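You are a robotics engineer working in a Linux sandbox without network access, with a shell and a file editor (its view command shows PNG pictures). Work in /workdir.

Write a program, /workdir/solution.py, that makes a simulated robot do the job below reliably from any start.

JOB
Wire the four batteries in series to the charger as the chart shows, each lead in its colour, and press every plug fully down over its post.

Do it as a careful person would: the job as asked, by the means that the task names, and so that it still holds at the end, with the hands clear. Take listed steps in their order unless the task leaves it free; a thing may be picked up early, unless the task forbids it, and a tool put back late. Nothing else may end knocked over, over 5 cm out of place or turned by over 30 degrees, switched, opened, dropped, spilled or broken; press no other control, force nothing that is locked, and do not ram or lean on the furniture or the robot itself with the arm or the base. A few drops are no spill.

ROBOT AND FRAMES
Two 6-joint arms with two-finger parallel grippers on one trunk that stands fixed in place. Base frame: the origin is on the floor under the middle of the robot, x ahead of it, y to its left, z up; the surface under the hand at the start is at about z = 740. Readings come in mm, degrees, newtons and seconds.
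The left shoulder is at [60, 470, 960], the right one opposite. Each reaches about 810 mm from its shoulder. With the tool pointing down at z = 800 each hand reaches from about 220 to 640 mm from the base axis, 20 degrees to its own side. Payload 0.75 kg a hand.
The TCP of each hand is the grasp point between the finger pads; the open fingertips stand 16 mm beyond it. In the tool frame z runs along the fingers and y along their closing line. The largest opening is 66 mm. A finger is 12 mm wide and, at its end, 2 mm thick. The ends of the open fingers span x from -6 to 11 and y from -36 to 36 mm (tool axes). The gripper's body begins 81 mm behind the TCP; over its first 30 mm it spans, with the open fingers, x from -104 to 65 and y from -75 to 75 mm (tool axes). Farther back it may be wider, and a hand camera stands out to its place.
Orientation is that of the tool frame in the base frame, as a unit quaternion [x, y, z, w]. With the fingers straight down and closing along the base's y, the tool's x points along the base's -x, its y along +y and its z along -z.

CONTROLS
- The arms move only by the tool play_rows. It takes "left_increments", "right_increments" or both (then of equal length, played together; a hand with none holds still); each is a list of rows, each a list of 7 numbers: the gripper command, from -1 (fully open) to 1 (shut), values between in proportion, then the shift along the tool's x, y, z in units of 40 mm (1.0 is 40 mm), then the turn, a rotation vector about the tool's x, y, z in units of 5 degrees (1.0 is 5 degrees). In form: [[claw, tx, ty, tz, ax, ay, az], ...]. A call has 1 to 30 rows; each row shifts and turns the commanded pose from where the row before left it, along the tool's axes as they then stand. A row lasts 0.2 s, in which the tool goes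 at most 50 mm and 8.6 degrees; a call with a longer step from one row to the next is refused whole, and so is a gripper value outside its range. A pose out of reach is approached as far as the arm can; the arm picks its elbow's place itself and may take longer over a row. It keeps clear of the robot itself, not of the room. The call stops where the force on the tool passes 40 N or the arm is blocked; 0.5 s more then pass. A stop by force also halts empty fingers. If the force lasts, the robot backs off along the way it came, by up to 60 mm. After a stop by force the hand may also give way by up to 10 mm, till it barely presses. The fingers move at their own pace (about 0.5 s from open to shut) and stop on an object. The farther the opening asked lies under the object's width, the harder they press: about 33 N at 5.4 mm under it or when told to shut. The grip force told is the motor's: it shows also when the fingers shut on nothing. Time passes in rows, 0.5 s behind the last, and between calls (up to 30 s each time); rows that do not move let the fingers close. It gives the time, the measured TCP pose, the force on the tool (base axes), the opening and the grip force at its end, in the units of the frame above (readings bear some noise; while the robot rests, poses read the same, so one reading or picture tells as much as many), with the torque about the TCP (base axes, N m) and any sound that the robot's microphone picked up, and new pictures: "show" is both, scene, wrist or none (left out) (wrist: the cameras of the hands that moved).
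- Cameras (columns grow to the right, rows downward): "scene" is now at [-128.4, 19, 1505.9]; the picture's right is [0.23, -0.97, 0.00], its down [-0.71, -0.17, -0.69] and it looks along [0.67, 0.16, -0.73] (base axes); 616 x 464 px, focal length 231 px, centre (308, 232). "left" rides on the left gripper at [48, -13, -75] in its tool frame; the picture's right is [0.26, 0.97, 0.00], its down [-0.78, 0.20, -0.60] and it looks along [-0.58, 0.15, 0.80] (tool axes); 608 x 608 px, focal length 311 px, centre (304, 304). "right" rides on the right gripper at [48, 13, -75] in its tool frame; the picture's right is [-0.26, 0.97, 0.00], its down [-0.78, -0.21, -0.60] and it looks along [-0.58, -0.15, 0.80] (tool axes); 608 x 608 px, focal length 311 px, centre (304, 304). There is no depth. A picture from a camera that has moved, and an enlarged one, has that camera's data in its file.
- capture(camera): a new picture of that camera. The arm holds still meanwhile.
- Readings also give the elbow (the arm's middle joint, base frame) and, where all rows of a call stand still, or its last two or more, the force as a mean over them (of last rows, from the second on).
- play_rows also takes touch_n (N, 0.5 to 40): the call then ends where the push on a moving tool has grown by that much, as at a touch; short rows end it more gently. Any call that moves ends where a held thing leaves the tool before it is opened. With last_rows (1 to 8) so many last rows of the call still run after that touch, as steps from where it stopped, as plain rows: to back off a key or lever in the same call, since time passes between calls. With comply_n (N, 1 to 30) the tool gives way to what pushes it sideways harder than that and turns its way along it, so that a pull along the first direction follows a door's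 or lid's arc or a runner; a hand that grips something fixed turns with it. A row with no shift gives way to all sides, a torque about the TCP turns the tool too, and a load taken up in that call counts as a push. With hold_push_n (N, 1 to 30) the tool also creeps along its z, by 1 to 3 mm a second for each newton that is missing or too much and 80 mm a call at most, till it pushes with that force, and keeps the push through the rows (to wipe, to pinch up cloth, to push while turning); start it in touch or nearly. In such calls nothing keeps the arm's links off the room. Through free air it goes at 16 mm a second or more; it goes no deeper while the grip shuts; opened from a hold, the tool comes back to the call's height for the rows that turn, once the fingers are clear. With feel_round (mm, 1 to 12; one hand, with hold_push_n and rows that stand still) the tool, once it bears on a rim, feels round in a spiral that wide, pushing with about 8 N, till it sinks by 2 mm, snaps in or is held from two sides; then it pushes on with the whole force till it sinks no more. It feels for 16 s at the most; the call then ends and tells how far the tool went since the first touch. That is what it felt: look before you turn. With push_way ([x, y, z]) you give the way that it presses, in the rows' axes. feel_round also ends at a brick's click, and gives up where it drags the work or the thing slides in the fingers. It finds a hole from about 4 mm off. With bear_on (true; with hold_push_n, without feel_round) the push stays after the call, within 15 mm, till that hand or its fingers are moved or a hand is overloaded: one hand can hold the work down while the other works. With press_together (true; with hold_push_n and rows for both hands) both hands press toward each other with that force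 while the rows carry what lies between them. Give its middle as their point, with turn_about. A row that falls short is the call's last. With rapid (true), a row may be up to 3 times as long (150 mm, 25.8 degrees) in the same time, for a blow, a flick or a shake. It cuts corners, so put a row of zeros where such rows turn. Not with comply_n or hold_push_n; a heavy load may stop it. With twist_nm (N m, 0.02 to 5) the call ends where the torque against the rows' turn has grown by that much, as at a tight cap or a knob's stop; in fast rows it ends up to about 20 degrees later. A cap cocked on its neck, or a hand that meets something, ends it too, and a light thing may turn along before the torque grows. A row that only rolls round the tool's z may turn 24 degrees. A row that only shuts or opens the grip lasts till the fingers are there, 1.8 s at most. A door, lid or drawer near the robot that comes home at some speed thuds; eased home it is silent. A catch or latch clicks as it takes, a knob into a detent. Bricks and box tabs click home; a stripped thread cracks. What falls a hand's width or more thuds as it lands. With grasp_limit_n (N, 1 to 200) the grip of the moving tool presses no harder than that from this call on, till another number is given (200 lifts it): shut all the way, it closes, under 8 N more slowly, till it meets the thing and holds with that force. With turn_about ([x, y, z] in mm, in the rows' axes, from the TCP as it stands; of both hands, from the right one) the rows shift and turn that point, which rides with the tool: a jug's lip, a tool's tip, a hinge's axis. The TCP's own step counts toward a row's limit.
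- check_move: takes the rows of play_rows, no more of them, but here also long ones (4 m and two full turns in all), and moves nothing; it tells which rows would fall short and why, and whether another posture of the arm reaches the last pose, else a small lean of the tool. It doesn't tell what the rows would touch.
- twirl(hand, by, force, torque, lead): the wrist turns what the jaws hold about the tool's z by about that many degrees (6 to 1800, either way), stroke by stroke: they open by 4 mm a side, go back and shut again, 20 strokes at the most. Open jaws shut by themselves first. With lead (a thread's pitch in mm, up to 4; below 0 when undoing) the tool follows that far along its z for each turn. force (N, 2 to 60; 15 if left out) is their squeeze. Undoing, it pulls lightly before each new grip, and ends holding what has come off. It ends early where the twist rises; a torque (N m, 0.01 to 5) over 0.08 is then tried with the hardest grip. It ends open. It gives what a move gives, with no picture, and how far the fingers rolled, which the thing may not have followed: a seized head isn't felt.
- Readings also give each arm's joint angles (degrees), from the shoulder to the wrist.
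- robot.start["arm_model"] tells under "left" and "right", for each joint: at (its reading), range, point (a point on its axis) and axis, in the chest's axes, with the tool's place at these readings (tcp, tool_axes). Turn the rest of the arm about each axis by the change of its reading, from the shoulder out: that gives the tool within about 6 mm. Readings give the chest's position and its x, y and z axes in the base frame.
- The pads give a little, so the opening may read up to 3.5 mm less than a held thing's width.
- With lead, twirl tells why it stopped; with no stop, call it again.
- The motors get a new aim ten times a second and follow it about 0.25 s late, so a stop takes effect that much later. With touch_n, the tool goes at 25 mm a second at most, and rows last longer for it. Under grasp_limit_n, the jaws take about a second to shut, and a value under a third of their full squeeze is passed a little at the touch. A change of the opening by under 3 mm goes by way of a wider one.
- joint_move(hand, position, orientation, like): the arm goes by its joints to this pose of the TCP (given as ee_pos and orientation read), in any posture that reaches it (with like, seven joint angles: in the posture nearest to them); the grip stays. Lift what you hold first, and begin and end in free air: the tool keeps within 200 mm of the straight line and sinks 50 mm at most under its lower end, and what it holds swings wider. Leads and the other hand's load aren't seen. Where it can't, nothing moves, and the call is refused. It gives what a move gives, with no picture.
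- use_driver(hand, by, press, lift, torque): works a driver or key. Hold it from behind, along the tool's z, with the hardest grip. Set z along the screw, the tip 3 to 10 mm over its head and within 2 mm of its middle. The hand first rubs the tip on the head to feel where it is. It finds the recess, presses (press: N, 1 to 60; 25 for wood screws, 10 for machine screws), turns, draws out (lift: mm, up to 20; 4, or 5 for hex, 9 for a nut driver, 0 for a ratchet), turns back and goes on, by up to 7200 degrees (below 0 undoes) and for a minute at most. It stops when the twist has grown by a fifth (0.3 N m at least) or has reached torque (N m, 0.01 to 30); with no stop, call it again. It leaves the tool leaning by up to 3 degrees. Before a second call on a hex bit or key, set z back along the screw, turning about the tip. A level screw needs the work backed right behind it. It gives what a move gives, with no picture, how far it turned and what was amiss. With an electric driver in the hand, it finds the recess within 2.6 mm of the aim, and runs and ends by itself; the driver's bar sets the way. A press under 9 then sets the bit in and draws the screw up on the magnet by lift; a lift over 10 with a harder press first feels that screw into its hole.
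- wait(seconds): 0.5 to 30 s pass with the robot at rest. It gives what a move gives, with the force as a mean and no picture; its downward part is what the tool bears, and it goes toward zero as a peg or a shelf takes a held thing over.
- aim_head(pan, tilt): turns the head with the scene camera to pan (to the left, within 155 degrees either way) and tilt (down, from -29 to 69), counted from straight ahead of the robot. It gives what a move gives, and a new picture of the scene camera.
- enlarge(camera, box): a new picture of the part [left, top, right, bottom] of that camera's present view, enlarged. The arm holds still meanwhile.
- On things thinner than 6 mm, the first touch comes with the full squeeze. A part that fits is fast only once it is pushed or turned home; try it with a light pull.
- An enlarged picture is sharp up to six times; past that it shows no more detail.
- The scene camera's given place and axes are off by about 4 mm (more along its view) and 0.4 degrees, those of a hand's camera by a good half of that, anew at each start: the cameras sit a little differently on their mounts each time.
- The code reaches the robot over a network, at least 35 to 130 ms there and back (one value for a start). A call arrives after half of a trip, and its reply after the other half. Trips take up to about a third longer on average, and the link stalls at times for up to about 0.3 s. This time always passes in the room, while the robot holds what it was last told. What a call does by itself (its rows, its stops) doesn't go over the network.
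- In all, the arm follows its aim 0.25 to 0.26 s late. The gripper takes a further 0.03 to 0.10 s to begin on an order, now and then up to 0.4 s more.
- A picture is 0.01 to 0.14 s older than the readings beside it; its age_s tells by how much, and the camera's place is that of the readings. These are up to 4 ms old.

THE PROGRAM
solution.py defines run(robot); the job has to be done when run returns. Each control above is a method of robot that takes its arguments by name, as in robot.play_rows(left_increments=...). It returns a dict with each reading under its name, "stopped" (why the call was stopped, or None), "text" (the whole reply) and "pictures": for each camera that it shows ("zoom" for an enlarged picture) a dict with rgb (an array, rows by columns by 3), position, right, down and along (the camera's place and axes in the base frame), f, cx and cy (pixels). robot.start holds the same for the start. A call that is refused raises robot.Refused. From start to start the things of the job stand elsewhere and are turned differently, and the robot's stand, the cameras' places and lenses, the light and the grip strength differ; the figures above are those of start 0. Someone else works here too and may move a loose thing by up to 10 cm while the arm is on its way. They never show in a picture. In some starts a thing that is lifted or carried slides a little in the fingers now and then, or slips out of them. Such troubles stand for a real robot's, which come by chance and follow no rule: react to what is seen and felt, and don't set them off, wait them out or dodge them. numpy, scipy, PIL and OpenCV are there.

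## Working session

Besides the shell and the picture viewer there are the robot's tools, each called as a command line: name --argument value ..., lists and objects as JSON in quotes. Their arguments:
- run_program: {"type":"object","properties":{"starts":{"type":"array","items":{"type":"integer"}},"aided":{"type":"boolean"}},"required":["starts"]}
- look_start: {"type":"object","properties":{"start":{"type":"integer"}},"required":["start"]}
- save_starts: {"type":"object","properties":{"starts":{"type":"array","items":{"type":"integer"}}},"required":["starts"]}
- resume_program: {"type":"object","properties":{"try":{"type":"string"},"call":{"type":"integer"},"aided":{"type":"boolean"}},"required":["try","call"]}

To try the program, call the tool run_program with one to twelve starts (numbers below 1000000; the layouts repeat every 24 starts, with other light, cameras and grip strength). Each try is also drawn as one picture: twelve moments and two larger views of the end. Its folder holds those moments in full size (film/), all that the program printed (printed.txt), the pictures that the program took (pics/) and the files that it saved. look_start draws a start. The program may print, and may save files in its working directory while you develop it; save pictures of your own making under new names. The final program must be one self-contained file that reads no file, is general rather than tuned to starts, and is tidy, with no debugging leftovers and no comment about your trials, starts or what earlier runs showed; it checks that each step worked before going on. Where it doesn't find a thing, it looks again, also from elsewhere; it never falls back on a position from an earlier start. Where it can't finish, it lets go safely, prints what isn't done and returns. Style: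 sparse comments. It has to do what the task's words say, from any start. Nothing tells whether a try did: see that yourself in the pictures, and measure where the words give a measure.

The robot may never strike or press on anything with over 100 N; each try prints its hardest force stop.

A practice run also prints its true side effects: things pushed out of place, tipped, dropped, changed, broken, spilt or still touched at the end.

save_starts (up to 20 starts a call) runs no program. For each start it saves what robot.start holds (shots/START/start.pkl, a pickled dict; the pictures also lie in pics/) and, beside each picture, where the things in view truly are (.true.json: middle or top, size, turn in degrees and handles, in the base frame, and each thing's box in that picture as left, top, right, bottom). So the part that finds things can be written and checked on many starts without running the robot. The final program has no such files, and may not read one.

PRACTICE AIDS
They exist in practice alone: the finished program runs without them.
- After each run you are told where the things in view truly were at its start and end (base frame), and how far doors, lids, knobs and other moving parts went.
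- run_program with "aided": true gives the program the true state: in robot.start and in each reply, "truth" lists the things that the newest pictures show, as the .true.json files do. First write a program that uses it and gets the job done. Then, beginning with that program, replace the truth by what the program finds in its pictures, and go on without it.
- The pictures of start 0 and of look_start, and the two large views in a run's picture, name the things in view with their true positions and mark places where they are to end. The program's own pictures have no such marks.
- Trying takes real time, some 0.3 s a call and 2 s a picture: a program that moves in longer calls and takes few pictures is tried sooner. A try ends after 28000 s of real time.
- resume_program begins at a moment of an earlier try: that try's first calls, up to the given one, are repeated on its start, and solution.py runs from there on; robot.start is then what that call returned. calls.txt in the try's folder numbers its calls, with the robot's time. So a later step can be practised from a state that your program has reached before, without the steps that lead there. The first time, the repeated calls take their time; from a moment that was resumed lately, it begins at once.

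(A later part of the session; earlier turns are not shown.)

```bash
cd /workdir && cat vis.py dev.py model.py
```

```text
from contextlib import suppress
from itertools import combinations, product

import cv2
import numpy as np
from scipy.spatial.transform import Rotation as Rot

# ---------------------------------------------------------------- geometry (mm, degrees, 4x4 poses)

UP = np.array([0.0, 0.0, 1.0])


def norm(v):
    return np.sqrt(np.einsum('...i,...i', v, v))


def unit(v):
    v = np.asarray(v, float)
    return v / (norm(v)[..., None] + 1e-12)


def ramp(x, lo, hi):
    return np.clip((x - lo) / (hi - lo), 0, 1)


def wrap(a):
    return (a + 180) % 360 - 180


def heading(v):
    return np.degrees(np.arctan2(v[..., 1], v[..., 0]))


def toward(azimuth):
    return turned(azimuth)[:3, 0]


def angle(a, b):
    return np.degrees(np.arccos(np.clip(unit(a) @ unit(b), -1, 1)))


def frame(R=np.eye(3), p=(0, 0, 0)):
    T = np.eye(4)
    T[:3, :3], T[:3, 3] = R, p
    return T


def turned(azimuth, p=(0, 0, 0), back=0.0):
    return frame(Rot.from_euler('ZY', [azimuth, -back], degrees=True).as_matrix(), p)


def ori(azimuth=0.0, tilt=0.0):
    """The tool pointing down, its tip swung by tilt toward azimuth."""
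    return Rot.from_euler('ZY', [azimuth, 180 - tilt], degrees=True).as_matrix()


def swing(a, b):
    return Rot.from_rotvec(unit(np.cross(a, b)) * angle(a, b), degrees=True).as_matrix()


def inv(T):
    return frame(T[:3, :3].T, -T[:3, :3].T @ T[:3, 3])


def apply(T, P):
    return np.asarray(P, float) @ T[:3, :3].T + T[:3, 3]


def shifted(T, d):
    return frame(T[:3, :3], T[:3, 3] + d)


def between(A, B, t):
    turn = Rot.from_matrix(A[:3, :3].T @ B[:3, :3]).as_rotvec()
    return frame(A[:3, :3] @ Rot.from_rotvec(turn * t).as_matrix(), A[:3, 3] + (B[:3, 3] - A[:3, 3]) * t)


def gap(A, B):
    return norm(A[:3, 3] - B[:3, 3]), np.degrees(Rot.from_matrix(A[:3, :3].T @ B[:3, :3]).magnitude())


def lathe(profile, n=36):
    around = np.arange(n) * 2 * np.pi / n
    return np.array([[r * np.cos(a), r * np.sin(a), z] for r, z in profile for a in around])


def box(x0, x1, y0, y1, z0, z1):
    return np.array([[x, y, z] for x in (x0, x1) for y in (y0, y1) for z in (z0, z1)], float)


def bevelled(a, b, z0, z1, c):
    return np.vstack([box(c - a, a - c, c - b, b - c, z0, z1), box(-a, a, c - b, b - c, z0 + c, z1 - c),
                      box(c - a, a - c, -b, b, z0 + c, z1 - c)])


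def lattice(x0, x1, y0, y1, z0, z1, step=26):
    axes = [np.linspace(a, b, int(np.ceil((b - a) / step)) + 1) for a, b in ((x0, x1), (y0, y1), (z0, z1))]
    return np.stack(np.meshgrid(*axes), -1).reshape(-1, 3)


# ---------------------------------------------------------------- fitting shapes to pictures

class View:
    """A white-balanced picture with its camera."""

    def __init__(self, pic):
        R = Rot.from_matrix(np.column_stack([pic['right'], pic['down'], pic['along']])).as_matrix()
        self.T = frame(R, pic['position'])
        self.f = float(pic['f'])
        self.c = np.array([pic['cx'], pic['cy']], float) - 0.5
        rgb = np.asarray(pic['rgb'])[:, :, :3].astype(np.float32)
        self.h, self.w = rgb.shape[:2]
        px = rgb[::4, ::4].reshape(-1, 3)
        hi, lo = px.max(1), px.min(1)
        pale = px[(hi - lo < 0.38 * hi) & (hi > 0.55 * np.percentile(hi, 90))]
        grey = np.median(pale, 0) if len(pale) > 50 else np.full(3, 150.0)
        self.rgb = rgb / grey.astype(np.float32)
        self.hidden = np.zeros((self.h, self.w), np.uint8)
        r, g, b = cv2.split(cv2.GaussianBlur(self.rgb, (0, 0), 0.7))
        hi = np.maximum(np.maximum(r, g), b)
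        level = hi + 0.08
        sat = (hi - np.minimum(np.minimum(r, g), b)) / level
        self.map = {
            'green': ramp((g - np.maximum(r, b)) / level, 0.10, 0.30),
            'red': ramp((r - np.maximum(g, b)) / level, 0.32, 0.50),
            'yellow': ramp((np.minimum(r, g) - b) / level, 0.22, 0.42) * ramp((r - g) / level, -0.15, -0.05),
            'black': ramp(hi, 0.50, 0.32) * ramp(sat, 0.38, 0.22),
            'grey': ramp(hi, 0.36, 0.52) * ramp(sat, 0.42, 0.22)}

    @property
    def eye(self):
        return self.T[:3, 3]

    def project(self, P):
        Q = (P - self.eye) @ self.T[:3, :3]
        return Q[..., :2] / np.maximum(Q[..., 2:], 1.0) * self.f + self.c

    def scale(self, p):
        return self.f / max((p - self.eye) @ self.T[:3, 2], 1.0)

    def ray(self, uv):
        d = (np.asarray(uv, float) - self.c) / self.f
        return unit(np.concatenate([d, np.ones_like(d[..., :1])], -1) @ self.T[:3, :3].T)

    def on_plane(self, uv, z):
        d = self.ray(uv)
        return self.eye + d * (z - self.eye[2]) / d[..., 2:]

    def mask(self, *bodies, grow=0):
        mask = np.zeros_like(self.hidden)
        for P in bodies:
            P = P[(P - self.eye) @ self.T[:3, 2] > 4]
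            if len(P) > 2:
                hull = cv2.convexHull(np.clip(self.project(P) * 4, -2e4, 2e4).astype(np.int32))
                cv2.fillConvexPoly(mask, hull, 1, shift=2)
                if grow:
                    cv2.polylines(mask, [hull], True, 1, 2 * grow, shift=2)
        return mask


def sample(img, uv):
    uv = uv.astype(np.float32)
    return cv2.remap(img, uv[..., 0], uv[..., 1], cv2.INTER_LINEAR, borderMode=cv2.BORDER_REPLICATE)


def outline(view, P, spacing=3.0):
    """Points on the silhouette of the convex body P, and their outward normals in the picture."""
    if ((P - view.eye) @ view.T[:3, 2]).min() < 15:
        return np.zeros((0, 3)), np.zeros((0, 2))
    uv = view.project(P)
    this = cv2.convexHull(uv.astype(np.float32), returnPoints=False)[:, 0]
    following = np.roll(this, -1)
    edge = uv[following] - uv[this]
    length = norm(edge) + 1e-9
    ends = np.cumsum(length)
    n = int(np.clip(ends[-1] / spacing, 8, 300))
    s = (np.arange(n) + 0.5) * ends[-1] / n
    k = np.searchsorted(ends, s)
    t = (1 - (ends[k] - s) / length[k])[:, None]
    points = P[this[k]] * (1 - t) + P[following[k]] * t
    normals = unit(edge[k][:, ::-1] * [1, -1])
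    return points, normals * np.sign(np.sum(normals * (view.project(points) - uv[this].mean(0)), 1))[:, None]


def find_edges(view, uv, normals, inside, outside, reach):
    """Offset along each normal to the nearest step out of the inside colour, and its strength."""
    steps = np.arange(-reach - 4, reach + 5)
    grid = uv[:, None] + steps[None, :, None] * normals[:, None]

    def fall(colour):
        m = sample(view.map[colour], grid)
        return (m[:, 1:-7] + m[:, 2:-6] + m[:, 3:-5] - m[:, 5:-3] - m[:, 6:-2] - m[:, 7:-1]) / 3

    score = np.minimum(fall(inside), -fall(outside)) if outside else fall(inside)
    blocked = sample(view.hidden, grid)
    score *= (blocked[:, 1:-7] == 0) & (blocked[:, 7:-1] == 0)
    offsets = steps[4:-4]
    best = np.argmax(score * (1 - 0.4 * (offsets / (reach + 1)) ** 2), 1)
    at = uv + offsets[best][:, None] * normals
    fine = np.arange(-3, 3.01, 0.5)
    profile = sample(view.rgb, at[:, None] + fine[None, :, None] * normals[:, None])
    slope = np.einsum('nkc,nc->nk', np.diff(profile, axis=1), profile[:, -1] - profile[:, 0])
    slope = np.maximum(slope, 0) ** 2 + 1e-12
    shift = slope @ (fine[:-1] + 0.25) / slope.sum(1)
    return offsets[best] + shift, ramp(score[np.arange(len(uv)), best], 0.3, 0.6)


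def match(view, parts, T, pivot, reach, joined):
    """Edge offsets along the model's outline, their weights, and how they change with its pose."""
    found = [np.zeros((0, 8))]
    bodies = [apply(T, part[0]) for part in parts]
    for body, (_, inside, outside) in zip(bodies, parts):
        points, normals = outline(view, body)
        uv = view.project(points)
        keep = (uv > 4).all(1) & (uv < [view.w - 5, view.h - 5]).all(1)
        if keep.any():
            keep &= sample(view.hidden, uv[None])[0] == 0
        for other in bodies if joined else ():
            if other is not body:
                hull = cv2.convexHull(view.project(other).astype(np.float32))
                keep &= np.array([cv2.pointPolygonTest(hull, tuple(p), True) < -1.5 for p in uv], bool)
        if keep.any():
            points, normals = points[keep], normals[keep]
            offset, weight = find_edges(view, uv[keep], normals, inside, outside, reach)
            q = (points - view.eye) @ view.T[:3, :3]
            push = np.column_stack([normals, -np.sum(normals * q[:, :2], 1) / q[:, 2]]) * view.f / q[:, 2:]
            push = push @ view.T[:3, :3].T
            found.append(np.column_stack([push, np.cross(points - pivot, push), offset, weight]))
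    found = np.vstack(found)
    return found[:, :6], found[:, 6], found[:, 7]


def fit(views, parts, poses, slack, reaches, pivot=(0, 0, 0), starts=None, joined=False):
    """Move a model till its outline lies on the edges in the pictures.

    It has one orientation, but a place of its own in each view. slack is how far (mm, degrees) it may
    be from the given poses. Returns the new poses and, for each view, the points matched and looked for.
    """
    n = len(views)
    now = list(starts or poses)
    prior = np.diag(np.append(np.full(3 * n, slack[0]), np.radians(np.ones(3) * slack[1])) ** -2.0)
    for reach in reaches:
        centres = [apply(T, pivot) for T in now]
        terms = [match(view, parts, T, c, reach, joined) for view, T, c in zip(views, now, centres)]
        J = np.vstack([np.hstack([np.kron(np.eye(n)[i], t[0][:, :3]), t[0][:, 3:]]) for i, t in enumerate(terms)])
        offset, weight = (np.concatenate([t[k] for t in terms]) for k in (1, 2))
        drift = np.concatenate([c - apply(T, pivot) for c, T in zip(centres, poses)]
                               + [Rot.from_matrix(now[0][:3, :3] @ poses[0][:3, :3].T).as_rotvec()])
        step = np.zeros(3 * n + 3)
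        for width in reach / np.arange(1, 5):
            trust = weight / (1 + ((offset - J @ step) / max(width, 0.6)) ** 2) ** 2
            step = np.linalg.solve(J.T @ (J * trust[:, None]) + prior, J.T @ (trust * offset) - prior @ drift)
        R = Rot.from_rotvec(step[-3:]).as_matrix()
        now = [frame(R, c + d - R @ c) @ T for T, c, d in zip(now, centres, step.reshape(-1, 3))]
    hits = np.split(weight * np.exp(-(offset - J @ step) ** 2), np.cumsum([len(t[1]) for t in terms])[:-1])
    return now, np.array([[h.sum(), len(h)] for h in hits])


def align(view, parts, T, span):
    """Turn T about the camera to where, within span pixels, its edges match best."""
    size, pad = 2 * span + 1, 2 * span + 8
    soft = {name: np.pad(cv2.GaussianBlur(view.map[name], (0, 0), 1.5) * (view.hidden == 0), pad)
            for name in {name for part in parts for name in part[1:] if name}}

    def window(name, p):
        x, y = np.round(p).astype(int) + pad - span
        return soft[name][y:y + size, x:x + size]

    score, spots = np.zeros((size, size), np.float32), []
    for P, inside, outside in parts:
        points, normals = outline(view, apply(T, P), 5)
        for p, n in zip(view.project(points), 3 * normals):
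            if -span < p[0] < view.w + span and -span < p[1] < view.h + span:
                score += window(inside, p - n) * (window(outside, p + n) if outside else 1 - window(inside, p + n))
                spots.append(p)
    if not spots:
        return T
    k = np.arange(-span, span + 1) / span
    score *= 1 - 0.15 * (k[:, None] ** 2 + k[None] ** 2)
    y, x = np.unravel_index(score.argmax(), score.shape)
    middle = np.median(spots, 0)
    R = swing(view.ray(middle), view.ray(middle + [x - span, y - span]))
    return frame(R, view.eye - R @ view.eye) @ T


DEBUG = 1
MOST_TROUBLES = 7
TROUBLES = []
def note(e):
    import traceback
    TROUBLES.append(e); log('RETRY', e if isinstance(e, Retry) else 'BUG ' + traceback.format_exc())
RESUME = None
import time, pickle, io, gzip
np.set_printoptions(precision=1, suppress=True, linewidth=220)
LOG = open('log.txt', 'w')
CALLS = [0]
def log(*a):
    print('%4d' % CALLS[0], *a, file=LOG, flush=True)
def desc(T): return 'p%s tilt %.0f boot %.0f/%.0f' % (T[:3, 3], angle(T[:3, 2], UP), heading(T[:3, 0]), 90 - angle(T[:3, 0], UP))
class Counting:
    def __init__(self, robot): self.r = robot; self.start = robot.start; self.Refused = robot.Refused
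    def __getattr__(self, name):
        def call(**k):
            out = getattr(self.r, name)(**k); CALLS[0] += 1
            return out
        return call
_view_init = View.__init__
def _init(self, pic): _view_init(self, pic); self._pic = pic
def _get(self): return {k: v for k, v in self.__dict__.items() if k not in ('rgb', 'map')}
def _set(self, s): _view_init(self, s['_pic']); self.__dict__.update(s)
View.__init__, View.__getstate__, View.__setstate__ = _init, _get, _set
def checkpoint(tag, *state):
    class P(pickle.Pickler):
        def persistent_id(self, o):
            if isinstance(o, Counting): return 'robot'
            if isinstance(o, type) and globals().get(o.__name__) is o and o.__module__ == View.__module__: return o.__name__
            if o is state[0].planner.tables: return 'tables'
    with open('ck_%04d_%s.pkl' % (CALLS[0], tag), 'wb') as f: P(f).dump((CALLS[0], state))
def restore(path, robot):
    class U(pickle.Unpickler):
        def persistent_load(self, name): return robot if name == 'robot' else {} if name == 'tables' else globals()[name]
    CALLS[0], state = U(open(path, 'rb')).load()
    d = state[0].planner.__dict__; d.pop('blame', None); d.setdefault('failed', [])
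    for p in state[0].plugs + list(state[0].home.values()): p.__dict__.setdefault('presses', 1)
    return state

# ---------------------------------------------------------------- the things

TABLE = 740.0
EDGE = 280.0  # x of the table's front edge
TOP = 93.0  # battery lids above the table
SEAT = TOP + 17  # middle of a plug that is home
SPAN = 220.0  # a stretched lead, from plug to plug

# The rack's frame: origin on the table under its middle, x to the rear, y to the left.
BATTERIES = (142.5, 47.5, -47.5, -142.5)
POSTS = {'charger +': (0.0, 235.0), 'charger -': (0.0, -235.0),
         **{f'{n} {sign}': (x, y) for n, y in enumerate(BATTERIES, 1) for sign, x in (('-', -42.0), ('+', 42.0))}}

# The chart, from right to left so that no lead arches over a post still to be used; nearer post first.
CHART = [('black', 'charger -', '4 -'), ('yellow', '3 -', '4 +'), ('yellow', '2 -', '3 +'),
         ('yellow', '1 -', '2 +'), ('red', 'charger +', '1 +')]

# Boxes round the batteries, their bar, the charger's posts, the charger, the tray, the plate and the table.
BLOCKS = np.array([[-56, 56, -177, 177, 0, TOP], [-10, 10, -205, 205, 0, TOP + 5], [-23, 23, 214, 256, 0, TOP],
                   [-23, 23, -256, -214, 0, TOP], [110, 260, -125, 125, 0, 85], [-66, 66, -190, 190, 0, 19],
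                   [-72, 72, -276, 276, 0, 4], [-900, 900, -900, 900, -90, 0]])


def rack_parts():
    """Convex parts of the rack, each with its colour and the colour around it."""
    post = lathe([(4.96, 2), (4.96, 13.9), (4.35, 15.3), (2.9, 15.95)], 24)
    collar = lathe([(12.4, 0), (12.4, 1.95)])
    marks = (box(-40.5, -35.8, -28.4, -18.8, 0, 0), box(37.8, 48, -24.9, -22.5, 0, 0),
             box(41.7, 44.1, -28.9, -18.6, 0, 0), box(-55.4, -55.4, -17.1, 17.1, -62.4, -27.9),
             box(-9.2, 8.4, -34, 34, 2.9, 3.6))
    parts = [(post + [x, y, TOP], 'grey', None) for x, y in POSTS.values()]
    for y in BATTERIES:
        lid = np.array([0, y, TOP])
        parts += [(collar + lid + [-42, 0, 0], 'black', 'green'), (collar + lid + [42, 0, 0], 'red', 'green'),
                  (bevelled(55.5, 34.35, -25, 0, 1.8) + lid, 'green', None)]
        parts += [(mark + lid, 'grey', 'green') for mark in marks]
    for colour, y in (('red', 235), ('black', -235)):
        parts.append((bevelled(22.2, 20.1, 4, TOP - 0.3, 4) + [0, y, 0], colour, None))
    return parts + [(box(-22.5, -22.5, -244, -226, TOP - 30.1, TOP - 21.5), 'grey', 'black')]


RACK = rack_parts()

# A plug's frame: origin in its middle, z to its top, x along the boot where the cable leaves it.
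PLUG = lathe([(10.4, -15), (11, -14.2), (11, 13.2), (10.5, 14.5), (9.2, 15)])
BOOT = lathe([(4.7, 9), (3.0, 20.5)], 16)[:, [2, 0, 1]] - [0, 0, 3]

FINGER = np.array([[x, y, 15.67] for x in (-4.8, 5.16) for y in (0.05, 1.64)]
                  + [[x, y, -32] for x in (-21.19, 15.28) for y in (4.41, 20.81)])
FINGER_ROOT = np.array([[x, y, z] for x, z in ((-28, -50), (22, -48), (20, -62), (-20, -62)) for y in (5.5, 32)])


def fingers(width, shape=FINGER):
    return [(shape + [0, width / 2, 0]) * [1, side, 1] for side in (1, -1)]


def plug_parts(colour):
    return [(PLUG, colour, None), (BOOT, colour, None)]


def resting_height(plug):
    return TABLE + 15 * abs(plug[2, 2]) + 11 * norm(plug[:2, 2])
```

```bash
cd /workdir && cat see.py kin.py
```

```text
# ---------------------------------------------------------------- finding the rack, plugs and leads

def find_rack(view):
    """The rack's pose in a view of the whole bench, or None."""
    v, u = np.nonzero(view.map['green'] > 0.5)
    P = view.on_plane(np.column_stack([u, v]), TABLE + TOP)
    P = P[(P[:, 0] < 700) & (abs(P[:, 1]) < 400)]
    if len(P) < 500:
        return None
    near = P[P[:, 0] < np.percentile(P[:, 0], 60)]
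    T = turned(-np.degrees(np.arctan(np.polyfit(near[:, 1], near[:, 0], 1)[0])),
               (np.median(P[:, 0]) + 25, np.mean(np.percentile(near[:, 1], (2, 98))), TABLE))
    T = align(view, RACK, T, 45)
    (T,), score = fit([view], RACK, [T], (20, 3), (14, 10, 8, 5, 3, 2, 2), (0, 0, TOP))
    return T if score[0, 0] > 0.2 * score[0, 1] else None


def blobs(view, colour, radius, allowed):
    """Middles of the patches of a colour that are as thick as a plug, whose radius is given in pixels."""
    mask = ((view.map[colour] > 0.5) & (view.hidden == 0)).astype(np.uint8)
    _, labels, stats, _ = cv2.connectedComponentsWithStats(1 - mask, connectivity=4)
    mask |= (stats[:, cv2.CC_STAT_AREA] < 1.2 * radius ** 2)[labels]
    depth = cv2.distanceTransform(mask, cv2.DIST_L2, 5)
    weight = cv2.GaussianBlur(depth, (0, 0), 0.4 * radius) * (depth > 0.62 * radius) * allowed
    spots = []
    while weight.max() > 0 and len(spots) < 16:
        v, u = np.unravel_index(weight.argmax(), weight.shape)
        if depth[v, u] < 1.7 * radius:
            spots.append(np.array([u, v], float))
        cv2.circle(weight, (int(u), int(v)), int(1.6 * depth[v, u]) + 1, 0, -1)
    return spots


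def cylinder(eye, rays, radius, lo, hi):
    """Distance along rays to a cylinder round the z axis (infinite where they miss), and its normals there."""
    a, b = np.sum(rays[..., :2] ** 2, -1) + 1e-9, np.sum(eye[..., :2] * rays[..., :2], -1)
    half = np.sqrt(np.maximum(b * b - a * (np.sum(eye[..., :2] ** 2, -1) - radius ** 2), 0)) / a
    ends = [(z - eye[..., 2]) / (rays[..., 2] + 1e-9) for z in (lo, hi)]
    side, end = -b / a - half, np.minimum(*ends)
    t = np.maximum(side, end)
    normals = np.where((side > end)[..., None], (eye + t[..., None] * rays) * [1, 1, 0] / radius, -np.sign(rays) * UP)
    return np.where(t < np.minimum(side + 2 * half, np.maximum(*ends)), t, np.inf), normals


def mismatch(view, colour, poses):
    """How badly each pose explains the plug's patch of colour and the shading in it; 1 is not at all."""
    middle = poses[0, :3, 3]
    grid = np.mgrid[-26:26.1:1.3, -26:26.1:1.3].reshape(2, -1).T
    uv = view.project(middle) + grid[norm(grid) < 26] * view.scale(middle)
    uv = uv[sample(view.hidden, uv[None])[0] == 0]
    inside = sample(view.map[colour], uv[None])[0] if len(uv) else np.zeros(0)
    if (inside > 0.5).sum() < 30:
        return np.ones(len(poses))
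    light = np.log(sample(view.rgb, uv[None])[0].max(1) + 0.03)
    inner = sample(cv2.erode(view.map[colour], np.ones((3, 3))), uv[None])[0] > 0.5
    R = poses[:, :3, :3]
    eye, rays = (view.eye - poses[:, None, :3, 3]) @ R, view.ray(uv) @ R
    t, normals = cylinder(eye, rays, 11, -15, 15)
    P = eye + np.minimum(t, 1e4)[..., None] * rays
    r = norm(P[..., :2])
    hole, rim = (P[..., 2] < -14.9) & (r < 5.5), (abs(P[..., 2]) > 13) & (r > 9)
    rim |= (P[..., 2] < -14.9) & (abs(r - 6.5) < 1)
    for radius, lo, hi in ((4.3, 9, 15), (3.4, 15, 20.5), (2.5, 20.5, 28)):
        s, n = cylinder((eye + 3 * UP)[..., [1, 2, 0]], rays[..., [1, 2, 0]], radius, lo, hi)
        normals = np.where((s < t)[..., None], n[..., [2, 0, 1]], normals)
        hole, rim, t = hole & (s >= t), rim & (s >= t), np.minimum(s, t)
    hit = np.isfinite(t)
    # Brightness goes with the way a surface faces, and falls toward the table.
    n = normals @ np.swapaxes(R, 1, 2)
    h = np.where(hit, view.eye[2] + np.minimum(t, 1e4) * view.ray(uv)[:, 2] - middle[2], 0)[..., None] / 15
    X = np.concatenate([n, n * n, n * np.roll(n, 1, -1), h, h * h], -1)
    spread = np.mean(abs(light - np.median(light[inside > 0.5]))[inside > 0.5]) + 0.02
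    weight = hit * inner * ~hole * ~rim
    for _ in range(2):
        W = np.swapaxes(X * weight[..., None], 1, 2)
        off = light - (X @ np.linalg.solve(W @ X + 0.05 * np.eye(11), (W @ light)[..., None]))[..., 0]
        weight = weight / (1 + (off / spread) ** 2)
    shade = np.where(hole, ramp(off, -0.2, 0), 1 - np.exp(-(1.6 * off / spread) ** 2))
    shade = np.where(inner & ~rim, shade, 0.25)
    return np.where(hit, 1 - inside * (1 - shade), inside).sum(1) / inside.sum()


def fit_plug(views, centres, colour, anchor=None):
    """Poses of a plug that may lie any way up near the given centres, and the share of its outline seen.

    anchor is where the other end of its lead is held, if it is.
    """
    def refined(parts, R, near, reaches, slack=40):
        poses, score = fit(views, parts, [frame(R, p) for p in centres], (8, slack), reaches,
                           starts=[frame(R, T[:3, 3]) for T in near], joined=True)
        return np.mean(score[:, 0] / (score[:, 1] + 6)), poses

    def doubt(poses, turns):
        turn = poses[0] @ turns
        cost = np.mean([mismatch(view, colour, T @ turns) for view, T in zip(views, poses)], 0)
        cost += 0.3 * ramp(turn[:, 2, 0], -0.35, -0.6) + 0.1 * ramp(turn[:, 2, 2], -0.3, -0.7)
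        if anchor is not None:
            cost += 0.1 * ramp(turn[:, :3, 0] @ unit(anchor - centres[0]), 0.3, -0.3)
        return cost - 0.02 * (turn[:, 2, 2] > 0.98) - 0.02 * (abs(turn[:, 2, 2]) < 0.05)

    parts = plug_parts(colour)
    reach = int(np.clip(4 * views[-1].scale(centres[-1]), 5, 14))
    leans = [(0, 0)] + [(a, 45) for a in range(0, 360, 60)] + [(a, 90) for a in range(0, 180, 45)]
    bodies = [refined(parts[:1], turned(a, back=b)[:3, :3], [frame(p=p) for p in centres], (reach, reach // 2, 3, 2))
              for a, b in leans]
    bodies.sort(key=lambda body: -body[0])
    # The outline is nearly the same whichever end is nearer.
    (share, best), ray = bodies[0], unit(centres[-1] - views[-1].eye)
    bodies.insert(1, refined(parts[:1], swing(UP, best[0][:3, 2] - 2 * ray * (ray @ best[0][:3, 2])), best, (3, 2)))
    distinct = []
    for _, poses in (body for body in bodies if body[0] > 0.7 * share or body is bodies[0]):
        if all(abs(poses[0][:3, 2] @ other[0][:3, 2]) < 0.96 for other in distinct):
            distinct.append(poses)
    turns = np.array([turned(0, back=flip) @ turned(a) for flip in (0, 180) for a in range(0, 360, 10)])
    results = []
    for poses in distinct[:3]:
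        slack = 40
        if abs(poses[0][2, 2]) < 0.35:
            slack = 0.5
            poses = refined(parts[:1], swing(UP, poses[0][:3, 2] * [1, 1, 0]), poses, (3, 2), slack)[1]
        cost = doubt(poses, turns)
        for k in cost.reshape(2, -1).argmin(1) + [0, len(turns) // 2]:
            share, found = refined(parts, (poses[0] @ turns[k])[:3, :3], poses, (4, 3, 2, 2), slack)
            results.append((doubt(found, turns[:1])[0] - 0.3 * share, found, share))
            if DEBUG > 1: print('      %.3f %.2f %.3f' % (results[-1][0] + 0.3 * share, share, results[-1][0]), desc(found[0]))
    return min(results, key=lambda result: result[0])[1:]


def arch(A, B):
    """A smooth curve of the cable's length from plug A to plug B."""
    a, b = apply(A, (21, 0, -3)), apply(B, (21, 0, -3))
    t = np.linspace(0, 1, 37)[:, None]
    curves = [(1 - t) ** 3 * a + 3 * t * (1 - t) ** 2 * (a + k * A[:3, 0]) + 3 * t * t * (1 - t) * (b + k * B[:3, 0])
              + t ** 3 * b for k in range(30, 170, 10)]
    return min(curves, key=lambda P: abs(norm(np.diff(P, axis=0)).sum() - (SPAN - 42)))


def trace(view, colour, A, B):
    """The best way for a cable from plug A to plug B through the picture, and the share of it in colour."""
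    curve = arch(A, B)
    uv = view.project(curve)
    normals = unit(np.gradient(uv, axis=0))[:, ::-1] * [1, -1]
    aside = np.arange(-40, 41) * view.scale(curve[0])
    grid = uv[:, None] + aside[None, :, None] * normals[:, None]
    seen = sample(cv2.GaussianBlur(view.map[colour], (0, 0), 1.0), grid)
    jump = np.subtract.outer(np.arange(81), np.arange(81))
    total, back = -0.1 * (np.arange(81) - 40.0) ** 2, []
    for row in seen[1:]:
        options = total[None] - 0.012 * jump ** 2
        back.append(options.argmax(1))
        total = options.max(1) + row
    path = [np.argmax(total - 0.1 * (np.arange(81) - 40.0) ** 2)]
    for came in back[::-1]:
        path.insert(0, came[path[0]])
    rows = np.arange(len(uv))
    way = grid[rows, path]
    length = norm(np.diff(view.on_plane(way, curve[:, 2:]), axis=0)).sum()
    steps = np.diff(curve, axis=0)
    bend = np.max(norm(np.diff(unit(steps), axis=0)) / norm(steps[1:]))
    return way, seen[rows, path].mean() - ramp(abs(length - (SPAN - 42)), 25, 100) - 0.4 * ramp(bend, 0.08, 0.3)


class Plug:
    def __init__(self, colour, pose, post=None):
        self.colour, self.pose, self.post = colour, pose, post
        self.firm = False  # seen to be fully down on its post
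        self.presses = 0
        self.mate = None  # the plug at the cable's other end
        self.link = 0.0  # how plainly that cable is seen
        self.lead = None  # a token that it has shared with its mate so far
        self.way = self.cable = None  # the cable in the picture and on the table
        self.sights = []  # views of the plug, each with where its middle is in it

    @property
    def at(self):
        return self.pose[:3, 3]

    @property
    def anchor(self):
        """Where the other end of its lead is, if that is on a post."""
        return self.mate.at if self.mate and self.mate.post else None

    def balls(self):
        """Spheres (x, y, z, radius) that fill the plug and its boot."""
        spheres = ((0, 0, 4, 15), (0, 0, -4, 15), (19, 0, -3, 4), (29, 0, -3, 3))
        return [np.append(apply(self.pose, s[:3]), s[3]) for s in spheres]


def standing_proud(view, plug):
    """How far above its seat a plug on a post stands, or None if the post is bare."""
    core = view.mask(apply(plug.pose, lathe([(4, -12), (4, 8)]))) > 0
    if view.map[plug.colour][core].mean() < 0.55 and view.map['grey'][core].mean() > 0.25:
        return None
    reach = int(np.clip(4 * view.scale(plug.at), 4, 14))
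    (seen,), score = fit([view], plug_parts(plug.colour), [plug.pose], (4, 2), (reach, reach // 2, 3, 2, 2), joined=True)
    ray = unit(plug.at - view.eye)
    across = UP - 0.94 * ray[2] * ray
    log('   proud', plug.post, '%.1f' % (across @ (seen[:3, 3] - plug.at) / across[2]), seen[:3, 3] - plug.at, score[0], 'core %.2f' % view.map[plug.colour][core].mean())
    return across @ (seen[:3, 3] - plug.at) / across[2]


def on_post(view, plug):
    """The pose of a plug that was put on a post, from close by, or None if it is not there."""
    parts = plug_parts(plug.colour)
    if plug.colour != 'yellow':
        view.hidden |= view.mask(apply(plug.pose, lathe([(12.4, -17), (12.4, -15)])), grow=2)
    starts = [plug.pose, shifted(plug.pose, 5 * UP)]
    starts += [shifted(plug.pose, 7 * UP) @ turned(a, back=15) @ turned(-a) @ frame(p=2 * UP) for a in range(0, 360, 90)]
    fits = [fit([view], parts, [T], (3, 10), (10, 6, 4, 3, 2, 2), (0, 0, -12), joined=True) for T in starts]
    (seen,), ((hits, n),) = max(fits, key=lambda found: found[1][0] @ [1, -0.3] - 0.3 * angle(found[0][0][:3, 2], UP))
    if hits < 0.4 * n:
        seen = plug.pose
    core = view.mask(apply(seen, lathe([(5, -10), (5, 10)]))) > view.hidden
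    log('   posted', plug.post, seen[:3, 3] - plug.at, 'lean', seen[:2, 2] * 57.3, '%.0f/%.0f' % (hits, n), 'core %.2f' % (view.map[plug.colour][core].sum() / (core.sum() + 1)))
    return seen if core.any() and view.map[plug.colour][core].mean() > 0.6 else None


def loose_plugs(view, rack, colour, most):
    """The plugs of a colour that lie on the table."""
    P = view.on_plane(np.dstack(np.meshgrid(np.arange(view.w), np.arange(view.h))), TABLE + 15)
    allowed = (P[..., 0] > 255) & (P[..., 0] < rack[0, 3] + 90) & (abs(P[..., 1]) < 620)
    view.hidden |= view.mask(*(apply(rack, box(*block)) for block in BLOCKS[:5]), grow=2)
    found = []
    for spot in blobs(view, colour, 11 * view.scale(np.median(P[allowed > view.hidden], 0)), allowed):
        (pose,), share = fit_plug([view], [view.on_plane(spot, TABLE + 15)], colour)
        pose[:3, 3] = view.on_plane(view.project(pose[:3, 3]), resting_height(pose))
        found.append((share, Plug(colour, pose)))
        found[-1][1].sights = [(view, pose[:3, 3].copy())]
    plugs = []
    for share, plug in sorted(found, key=lambda f: -f[0]):
        if share > 0.35 and all(norm(plug.at - other.at) > 17 for other in plugs):
            plugs.append(plug)
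            plug.share = share  #dev
    return plugs[:most]


def pair_up(view, plugs):
    """Give each plug the mate that its cable leads to."""
    links = {(a, b): trace(view, a.colour, a.pose, b.pose) for a, b in combinations(plugs, 2)
             if a.colour == b.colour and not (a.post and b.post) and norm(a.at - b.at) < SPAN + 20}

    def best(rest):
        if len(rest) < 2:
            return 0, []
        a, options = rest[0], [best(rest[1:])]
        for b in rest[1:]:
            if (a, b) in links:
                total, pairs = best([p for p in rest[1:] if p is not b])
                known = (0.3 if a.lead is b.lead else -0.3) if a.lead and b.lead else 0
                options.append((total + links[a, b][1] + known + 1.5, pairs + [(a, b)]))
        return max(options, key=lambda option: option[0])

    for a, b in best(plugs)[1]:
        a.mate, b.mate = b, a
        a.lead = b.lead = object()
        a.link = b.link = links[a, b][1]
        a.way, b.way = links[a, b][0], links[a, b][0][::-1]
        # A cable sags to the table between its plugs.
        a.cable = b.cable = view.on_plane(a.way, TABLE + 2.5 + 9.5 * ramp(abs(np.linspace([-1], [1], len(a.way))), 0.4, 0.9))


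def lies_under(view, a, b):
    """Whether the lead of plug a passes under that of plug b."""
    def fine(way):
        return np.column_stack([np.interp(np.arange(0, len(way) - 1, 0.2), np.arange(len(way)), c) for c in way.T])

    mine, theirs = fine(a.way), fine(b.way)
    apart = norm(mine[:, None] - theirs[None])
    close = apart.min(1) < 2.0
    if not close.any():
        return False
    i = np.nonzero(close)[0]
    j = apart[i].argmin(1)
    if a.colour == b.colour:
        # A cable is highest next to its plugs.
        return np.minimum(j, len(theirs) - j).min() < np.minimum(i, len(mine) - i).min()
    spots = (mine[i] + theirs[j])[None] / 2
    return sample(view.map[b.colour], spots).mean() > sample(view.map[a.colour], spots).mean()


# ---------------------------------------------------------------- the arms

STIFFNESS = np.array([1.3, 4.1, 4.1, 0.65, 1.5, 0.5])  # N m for a degree
TRUNK = (149, 811)  # x and z of the trunk's upper front edge, which the robot keeps these spheres away from
HAND_BALLS = np.array([[x, y * side, z, r] for side in (1, -1) for x, y, z, r in
                       ((0, 35, -11, 50), (0, 27, -80, 78), (-100, 17, -113, 38), (0, 0, -171, 69))])


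class Chain:
    """Waist, shoulder, elbow and a ball wrist; angles in degrees."""

    def __init__(self, model, chest):
        points = np.array(model['point'], float)
        self.shoulder = apply(chest, points[1])
        self.upper = norm(points[3] - points[1])
        self.fore = norm(points[5] - points[3])
        self.hand = norm(np.array(model['tcp']) - points[5])

    def forward(self, q):
        upper = Rot.from_euler('ZY', q[:2], degrees=True).as_matrix()
        fore = Rot.from_euler('ZY', [q[0], q[1] + q[2]], degrees=True).as_matrix()
        R = fore @ Rot.from_euler('ZYZ', q[3:], degrees=True).as_matrix()
        return frame(R, self.shoulder + self.upper * upper[:, 2] + self.fore * fore[:, 2] + self.hand * R[:, 2])

    def solve(self, T):
        w = T[..., :3, 3] - self.hand * T[..., :3, 2] - self.shoulder
        waist = np.arctan2(w[..., 1], w[..., 0])
        d = norm(w)
        elbow = np.arccos(np.clip((d * d - self.upper ** 2 - self.fore ** 2) / (2 * self.upper * self.fore), -1, 1))
        shoulder = np.arccos(w[..., 2] / d) - np.arctan2(self.fore * np.sin(elbow), self.upper + self.fore * np.cos(elbow))
        back = Rot.from_euler('ZY', np.stack([waist, shoulder + elbow], -1).reshape(-1, 2)).inv().as_matrix()
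        M = back.reshape(T[..., :3, :3].shape) @ T[..., :3, :3]
        return np.degrees(np.stack([waist, shoulder, elbow, np.arctan2(M[..., 1, 2], M[..., 0, 2]),
                                    np.arccos(np.clip(M[..., 2, 2], -1, 1)), np.arctan2(M[..., 2, 1], -M[..., 2, 0])], -1))

    def give(self, q):
        """Degrees that each joint yields for a newton that the fingertips press down with."""
        heights = np.array([apply(self.forward(q + d), (0, 0, 12))[2] for d in np.eye(7, 6) * 0.1])
        return (heights[6] - heights[:6]) / np.radians(100) / STIFFNESS

    def margin(self, T, offsets):
        """Degrees left to the nearest joint limit, or the like for a stretched arm or a hand near the trunk."""
        q = self.solve(T) - offsets
        spare = self.upper + self.fore - norm(T[..., :3, 3] - self.hand * T[..., :3, 2] - self.shoulder)
        left = np.minimum(q - [-110, -60, 4, -120, 14, -171], [110, 80, 155, 120, 122, 171] - q)
        left = np.maximum(left, left / [1, 1, 1, 12, 3, 1])  # two of these limits only keep off the straight wrist
        balls = HAND_BALLS[:, :3] @ np.swapaxes(T[..., ::2, :3], -1, -2) + T[..., None, ::2, 3]
        clear = (norm(np.maximum(balls - TRUNK, 0)) - HAND_BALLS[:, 3]).min(-1)
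        return np.minimum(np.minimum(left.min(-1), (spare - 8) / 2.5), (clear - 14) / 2)
```

```bash
cd /workdir && cat arm.py
```

```text
OPEN, OPEN_CLAW, NARROW_CLAW = 46.0, -0.4, -0.05


class Retry(Exception):
    """A step did not work out: let go, look again and plan anew."""


def hovering(hands, height):
    """Hand poses drawn back, half upward and half along the fingers."""
    moved = hands.copy()
    moved[..., :3, 3] += height * unit(UP - hands[..., :3, 2])
    return moved


def straight(start, goals, step):
    path = [start]
    for goal in goals:
        shift, turn = gap(path[-1], goal)
        n = int(max(shift / step, turn / 6.5)) + 1
        path += [between(path[-1], goal, (i + 1) / n) for i in range(n)]


class Arm:
    """One arm. Goals are poses of its fingers in the world as the head camera sees it."""

    def __init__(self, robot, side):
        self.robot, self.side, self.reply = robot, side, robot.start
        chest = frame(np.array(self.reply['chest axes']).T, self.reply['chest position'])
        self.chain = Chain(self.reply['arm_model'][side], chest)
        outward = 1 if side == 'left' else -1
        self.rest = frame(ori(), (380, 560 * outward, 1010))
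        self.lookout = frame(ori(), (310, 200 * outward, 1010))
        self.command = self.reading
        self.claw, self.lost = -1.0, False
        # Offsets of the six joints, of the arm's foot and of the hand's camera; learnt from seeing the rack.
        self.error, self.doubt = np.zeros(12), np.diag([1, 0.4, 0.5, 3.5, 1, 1.5, 5, 5, 3, 1.5, 1.5, 1.5]) ** 2
        self.learnt_at = None
        self.local = np.eye(4)  # what the last look adds to that
        self.tips = frame(p=(2.8, 0, 0.9))  # the fingers as the hand's camera sees them, in the tool's frame
        self.camera = inv(self.reading) @ View(self.reply['pictures'][side]).T
        # How far each joint trails its command when falling and when rising; learnt on the way.
        self.lag = np.array([[-0.15, -1.3, -0.35, -0.3, -0.4, -0.1], [0.15, 0.4, 0.5, 0.3, 0.2, 0.1]])
        self.free_lag = None  # the same before a cable began to pull
        self.push = 0.0  # the downward force that the command is set for
        self.held = None  # the pose of a plug in the fingers
        self.trail = []  # the way that it has been carried
        self.find_fingers(self.reply['pictures'][side])
        self.first_view = self.view(self.reply['pictures'][side])

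    @property
    def reading(self):
        return frame(Rot.from_quat(self.reply[self.side + '_orientation']).as_matrix(), self.reply[self.side + '_ee_pos'])

    @property
    def hand(self):
        return self.true(self.reading) @ self.tips

    @property
    def width(self):
        return self.reply[self.side + '_width']

    @property
    def force(self):
        return np.array(self.reply[self.side + '_ft_force'])

    def modelled(self, q, error):
        return frame(p=error[6:9]) @ self.chain.forward(q + error[:6]) @ frame(p=error[9:])

    def true(self, reading):
        return self.local @ self.modelled(self.chain.solve(reading), self.error)

    def flange(self, hands):
        return frame(p=-self.error[6:9]) @ inv(self.local) @ hands @ inv(frame(p=self.error[9:]) @ self.tips)

    def joints(self, hands):
        return self.chain.solve(self.flange(hands)) - self.error[:6]

    def margin(self, hands):
        return self.chain.margin(self.flange(hands), self.error[:6])

    def learn(self, reading, seen):
        """Take in where the tool truly was at a reading, unless that is beyond belief."""
        def miss(error):
            T = self.modelled(q, error)
            return np.append(seen[:3, 3] - T[:3, 3], Rot.from_matrix(seen[:3, :3] @ T[:3, :3].T).as_rotvec(degrees=True))

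        q = self.chain.solve(reading)
        off = miss(self.error)
        H = np.column_stack([off - miss(self.error + d) for d in np.eye(12)])
        surprise = np.linalg.inv(H @ self.doubt @ H.T + np.diag([2, 2, 2, 0.6, 0.6, 0.6]) ** 2)
        log('   CAL', self.side, q.round(), off, '%.0f' % (off @ surprise @ off), self.error)
        if off @ surprise @ off > 120:
            return False
        if self.learnt_at is None or abs(q - self.learnt_at).max() > 8:
            gain = self.doubt @ H.T @ surprise
            self.error, self.doubt, self.learnt_at = self.error + gain @ off, self.doubt - gain @ H @ self.doubt, q
        self.local = seen @ inv(self.modelled(q, self.error))
        return True

    def shift(self, d):
        self.local = shifted(self.local, d)

    def winding(self, hands):
        """How far the hand is turned about the vertical, whole turns of the joints counted."""
        q = self.joints(hands)
        rough = q[..., 0] - q[..., 5]
        return rough + wrap(heading(hands[..., :3, 1]) - 90 - rough)

    def play(self, poses, look=False, rapid=False):
        rows, last = [], self.command
        for T in poses:
            shift, turn = gap(last, T)
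            n = 1 if rapid else int(max(shift / 45, turn / 8)) + 1
            for S in [between(last, T, (i + 1) / n) for i in range(n)]:
                D = inv(last) @ S
                row = [self.claw, *D[:3, 3] / 40, *Rot.from_matrix(D[:3, :3]).as_rotvec(degrees=True) / 5]
                rows.append([float(x) for x in row])
                last = S
        self.command = last
        for i in range(0, len(rows), 30):
            extra = {'show': 'wrist'} if look and i + 30 >= len(rows) else {'rapid': True} if rapid else {}
            self.reply = self.robot.play_rows(**{self.side + '_increments': rows[i:i + 30]}, **extra)
            if self.reply['stopped'] or 'out of reach' in self.reply['text']:
                self.command, self.push, self.lost = self.reading, 0.0, True
                raise Retry(f"the {self.side} arm stopped: {self.reply['stopped'] or 'out of reach'}")
        if self.held is not None and self.width < 12:
            raise Retry('the plug slipped out of the fingers')

    def can_follow(self, path):
        margins = self.margin(path)
        if margins.min() < 0: log('   margin', margins.min(), self.joints(path)[margins.argmin()].round(), '%d/%d' % (margins.argmin(), len(path)))
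        return margins.min() > min(margins[0], 0) - 2.5 and abs(np.diff(self.joints(path), axis=0)).max() < 90

    def move(self, *goals, step=20.0, push=0.0, look=False):
        """Straight lines through the goals, with each joint led by as much as friction and push hold it back."""
        path = straight(self.hand, goals, step)
        if not self.can_follow(path):
            raise Retry(f'the {self.side} arm cannot go that way')
        joints = self.joints(path)
        small = len(goals) == 1 and gap(path[0], path[-1])[0] < 8
        mark = joints[0]
        give = self.chain.give(joints[-1])
        lead = self.chain.solve(self.command) - mark - give * self.push
        poses, run = [], np.zeros(6)
        for q, force in zip(joints[1:], np.linspace(self.push, push, len(joints))[1:]):
            d = q - mark
            want = np.where(d > 0, self.lag[1], self.lag[0])
            if small and not (push or self.push):
                want = np.where(d > 0, np.maximum(want, lead), np.minimum(want, lead))
            lead = lead + (want - lead) * ramp(abs(d), 0.03, 0.15)
            run = np.where(abs(d) > 0.1, np.where(d * run > 0, run + d, d), run)
            mark = np.where(abs(d) > 0.1, q, mark)
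            poses.append(self.chain.forward(q + lead + give * force))
        if self.held is not None:
            self.trail += goals
        pushed, self.push = push or self.push, push
        self.play(poses + poses[-1:], look)
        if pushed or self.lost:
            return
        now = self.chain.solve(self.reading)
        for j in np.nonzero((abs(run) > 2) | (abs(run) > 0.3) & ((now - joints[0]) * run > 0.1))[0]:
            way = int(run[j] > 0)
            self.lag[way, j] += 0.5 * np.clip(q[j] + lead[j] - now[j] - self.lag[way, j], -1, 1)
        if gap(self.hand, path[-1])[0] > 12: log('   TRAILS', self.hand[:3, 3] - path[-1][:3, 3], self.force)

    def shake(self):
        if self.margin(shifted(self.hand, 60 * UP)) > 1:
            self.play([shifted(self.command, 60 * UP), self.command] * 4, rapid=True)

    def sink(self, R, point, target, forces, enough=-np.inf):
        """Bring a point of the hand straight down to a target, pushing with each force in turn."""
        for force in forces:
            height = apply(self.hand, point)[2] - target[2]
            if height < enough:
                break
            force = min(force, self.push + 0.7 * max(36 - norm(self.force), 0))  # short of the robot's force stop
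            self.move(frame(R, target + UP * max(height - 3, 0) - R @ point), step=2, push=force)
            log('   sink', force, apply(self.hand, point) - target, self.force)

    def resume(self):
        """After a stop the robot aims at a pose that is not known: give it a known one."""
        if self.lost:
            T = self.reading
            self.reply = self.robot.joint_move(hand=self.side, position=T[:3, 3].tolist(),
                                               orientation=Rot.from_matrix(T[:3, :3]).as_quat().tolist(),
                                               like=self.reply[self.side + '_joint angles'])
            self.command, self.lost = T, False

    def sweep(self, start, goal, track=None):
        """Poses along a track from start to goal, with the wrist turning evenly so that it meets no limit."""
        def posed(q):
            return self.local @ self.modelled(q, self.error) @ self.tips

        q0, q1 = self.joints(start), self.joints(goal)
        n = int(max(abs(q1 - q0).max() / 6, gap(start, goal)[0] / 35)) + 2
        free, stiff = [0, 1, 2, 4], np.diag([0.05, 0.05, 0.3, 0.6])
        poses = []
        for t in np.arange(1, n) / n:
            target = track(t) if track else between(start, goal, t)[:3, 3]
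            even = q0 + (q1 - q0) * t
            q = even.copy()
            for _ in range(3):
                here = posed(q)[:3, 3]
                J = np.column_stack([posed(q + d)[:3, 3] - here for d in np.eye(6)[free]])
                q[free] += np.linalg.solve(J.T @ J + stiff, J.T @ (target - here) - stiff @ (q - even)[free])
                q[[2, 4]] = np.clip(q[[2, 4]], np.minimum(even[[2, 4]], (28, 22)), np.maximum(even[[2, 4]], (150, 117)))
            poses.append(self.within_reach(posed(q)))
        return poses + [goal]

    def within_reach(self, T):
        """T, drawn toward the shoulder or away from the trunk as far as need be."""
        if self.margin(T) > 1:
            return T
        ways = unit([(self.chain.shoulder - T[:3, 3]) * [1, 1, 0], UP, (1, 0, 0)])
        tries = np.array([shifted(T, way * d) for d in range(0, 200, 8) for way in ways])
        return tries[np.argmax(self.margin(tries) > 1)]

    def travel(self, goal, look=False):
        """Up, across above everything on the bench, and down to the goal."""
        shift, turn = gap(self.hand, goal)
        if shift < 45 and turn < 25:
            return self.move(goal, look=look)
        self.local = np.eye(4)
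        start, end = (self.within_reach(shifted(T, UP * max(TABLE + 215 - T[2, 3], 0))) for T in (self.hand, goal))
        self.move(start, *self.sweep(start, end), goal, goal, step=40, look=look)

    def park(self):
        if gap(self.hand, self.rest)[0] > 50:
            self.travel(self.rest)

    def grip(self, claw, look=False):
        self.claw = claw
        self.play([self.command] * 4, look)

    def let_go(self, claw=OPEN_CLAW):
        self.held = None
        if self.free_lag is not None:
            self.lag, self.free_lag = self.free_lag, None
        if self.push:
            self.move(self.hand)
        self.grip(claw)

    def put_back(self):
        """Take a held plug back by the way it came."""
        if self.held is not None and self.width > 12:
            trail, self.held = self.trail, None
            self.move(shifted(self.hand, UP * 25), *(T for T in trail[::-1] if T[2, 3] > TABLE + SEAT + 25), *trail[1::-1])

    def withdraw(self):
        if gap(self.hand, self.rest)[0] > 50:
            self.let_go()
            self.move(self.within_reach(hovering(self.hand, 40)), step=10)

    def view(self, picture):
        view = View(picture)
        view.reading = self.reading
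        view.T = self.true(self.reading) @ self.camera
        shapes = fingers(self.width) + fingers(self.width, np.vstack([FINGER[4:], FINGER_ROOT]))
        view.hidden = view.mask(*(apply(self.hand, P) for P in shapes), grow=2)
        return view

    def look(self):
        """The hand camera's view, from the last move if that took a picture."""
        if self.side not in (self.reply.get('pictures') or ()):
            self.play([self.command], look=True)
        return self.view(self.reply['pictures'][self.side])

    def find_fingers(self, picture):
        view = View(picture)
        view.T = self.camera
        parts = [(P, 'black', None) for P in fingers(self.width)]
        (tips,), score = fit([view], parts, [self.tips], (3, 0.2), (12, 8, 5, 3, 2), view.eye,
                             [align(view, parts, self.tips, 35)])
        log('   tips', self.side, tips[:3, 3], score)
        if score[0, 0] > 0.3 * score[0, 1]:
            self.tips = tips

    def find_rack(self, view, rack, span, pivot=(0, 0, TOP)):
        """Correct the arm's idea of the world by where the rack is seen."""
        start = align(view, RACK, rack, span) if span else rack
        (seen,), score = fit([view], RACK, [rack], (10, 2.5), (14, 10, 8, 5, 3, 2, 2), pivot, [start])
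        log('   rack', self.side, apply(seen, pivot) - apply(rack, pivot), Rot.from_matrix(seen[:3, :3] @ rack[:3, :3].T).as_rotvec(degrees=True), score)
        if score[0, 0] < min(60, 25 + 0.25 * score[0, 1]) or not self.learn(view.reading, rack @ inv(seen) @ view.T @ inv(self.camera)):
            return False
        view.T = rack @ inv(seen) @ view.T
        return True
```

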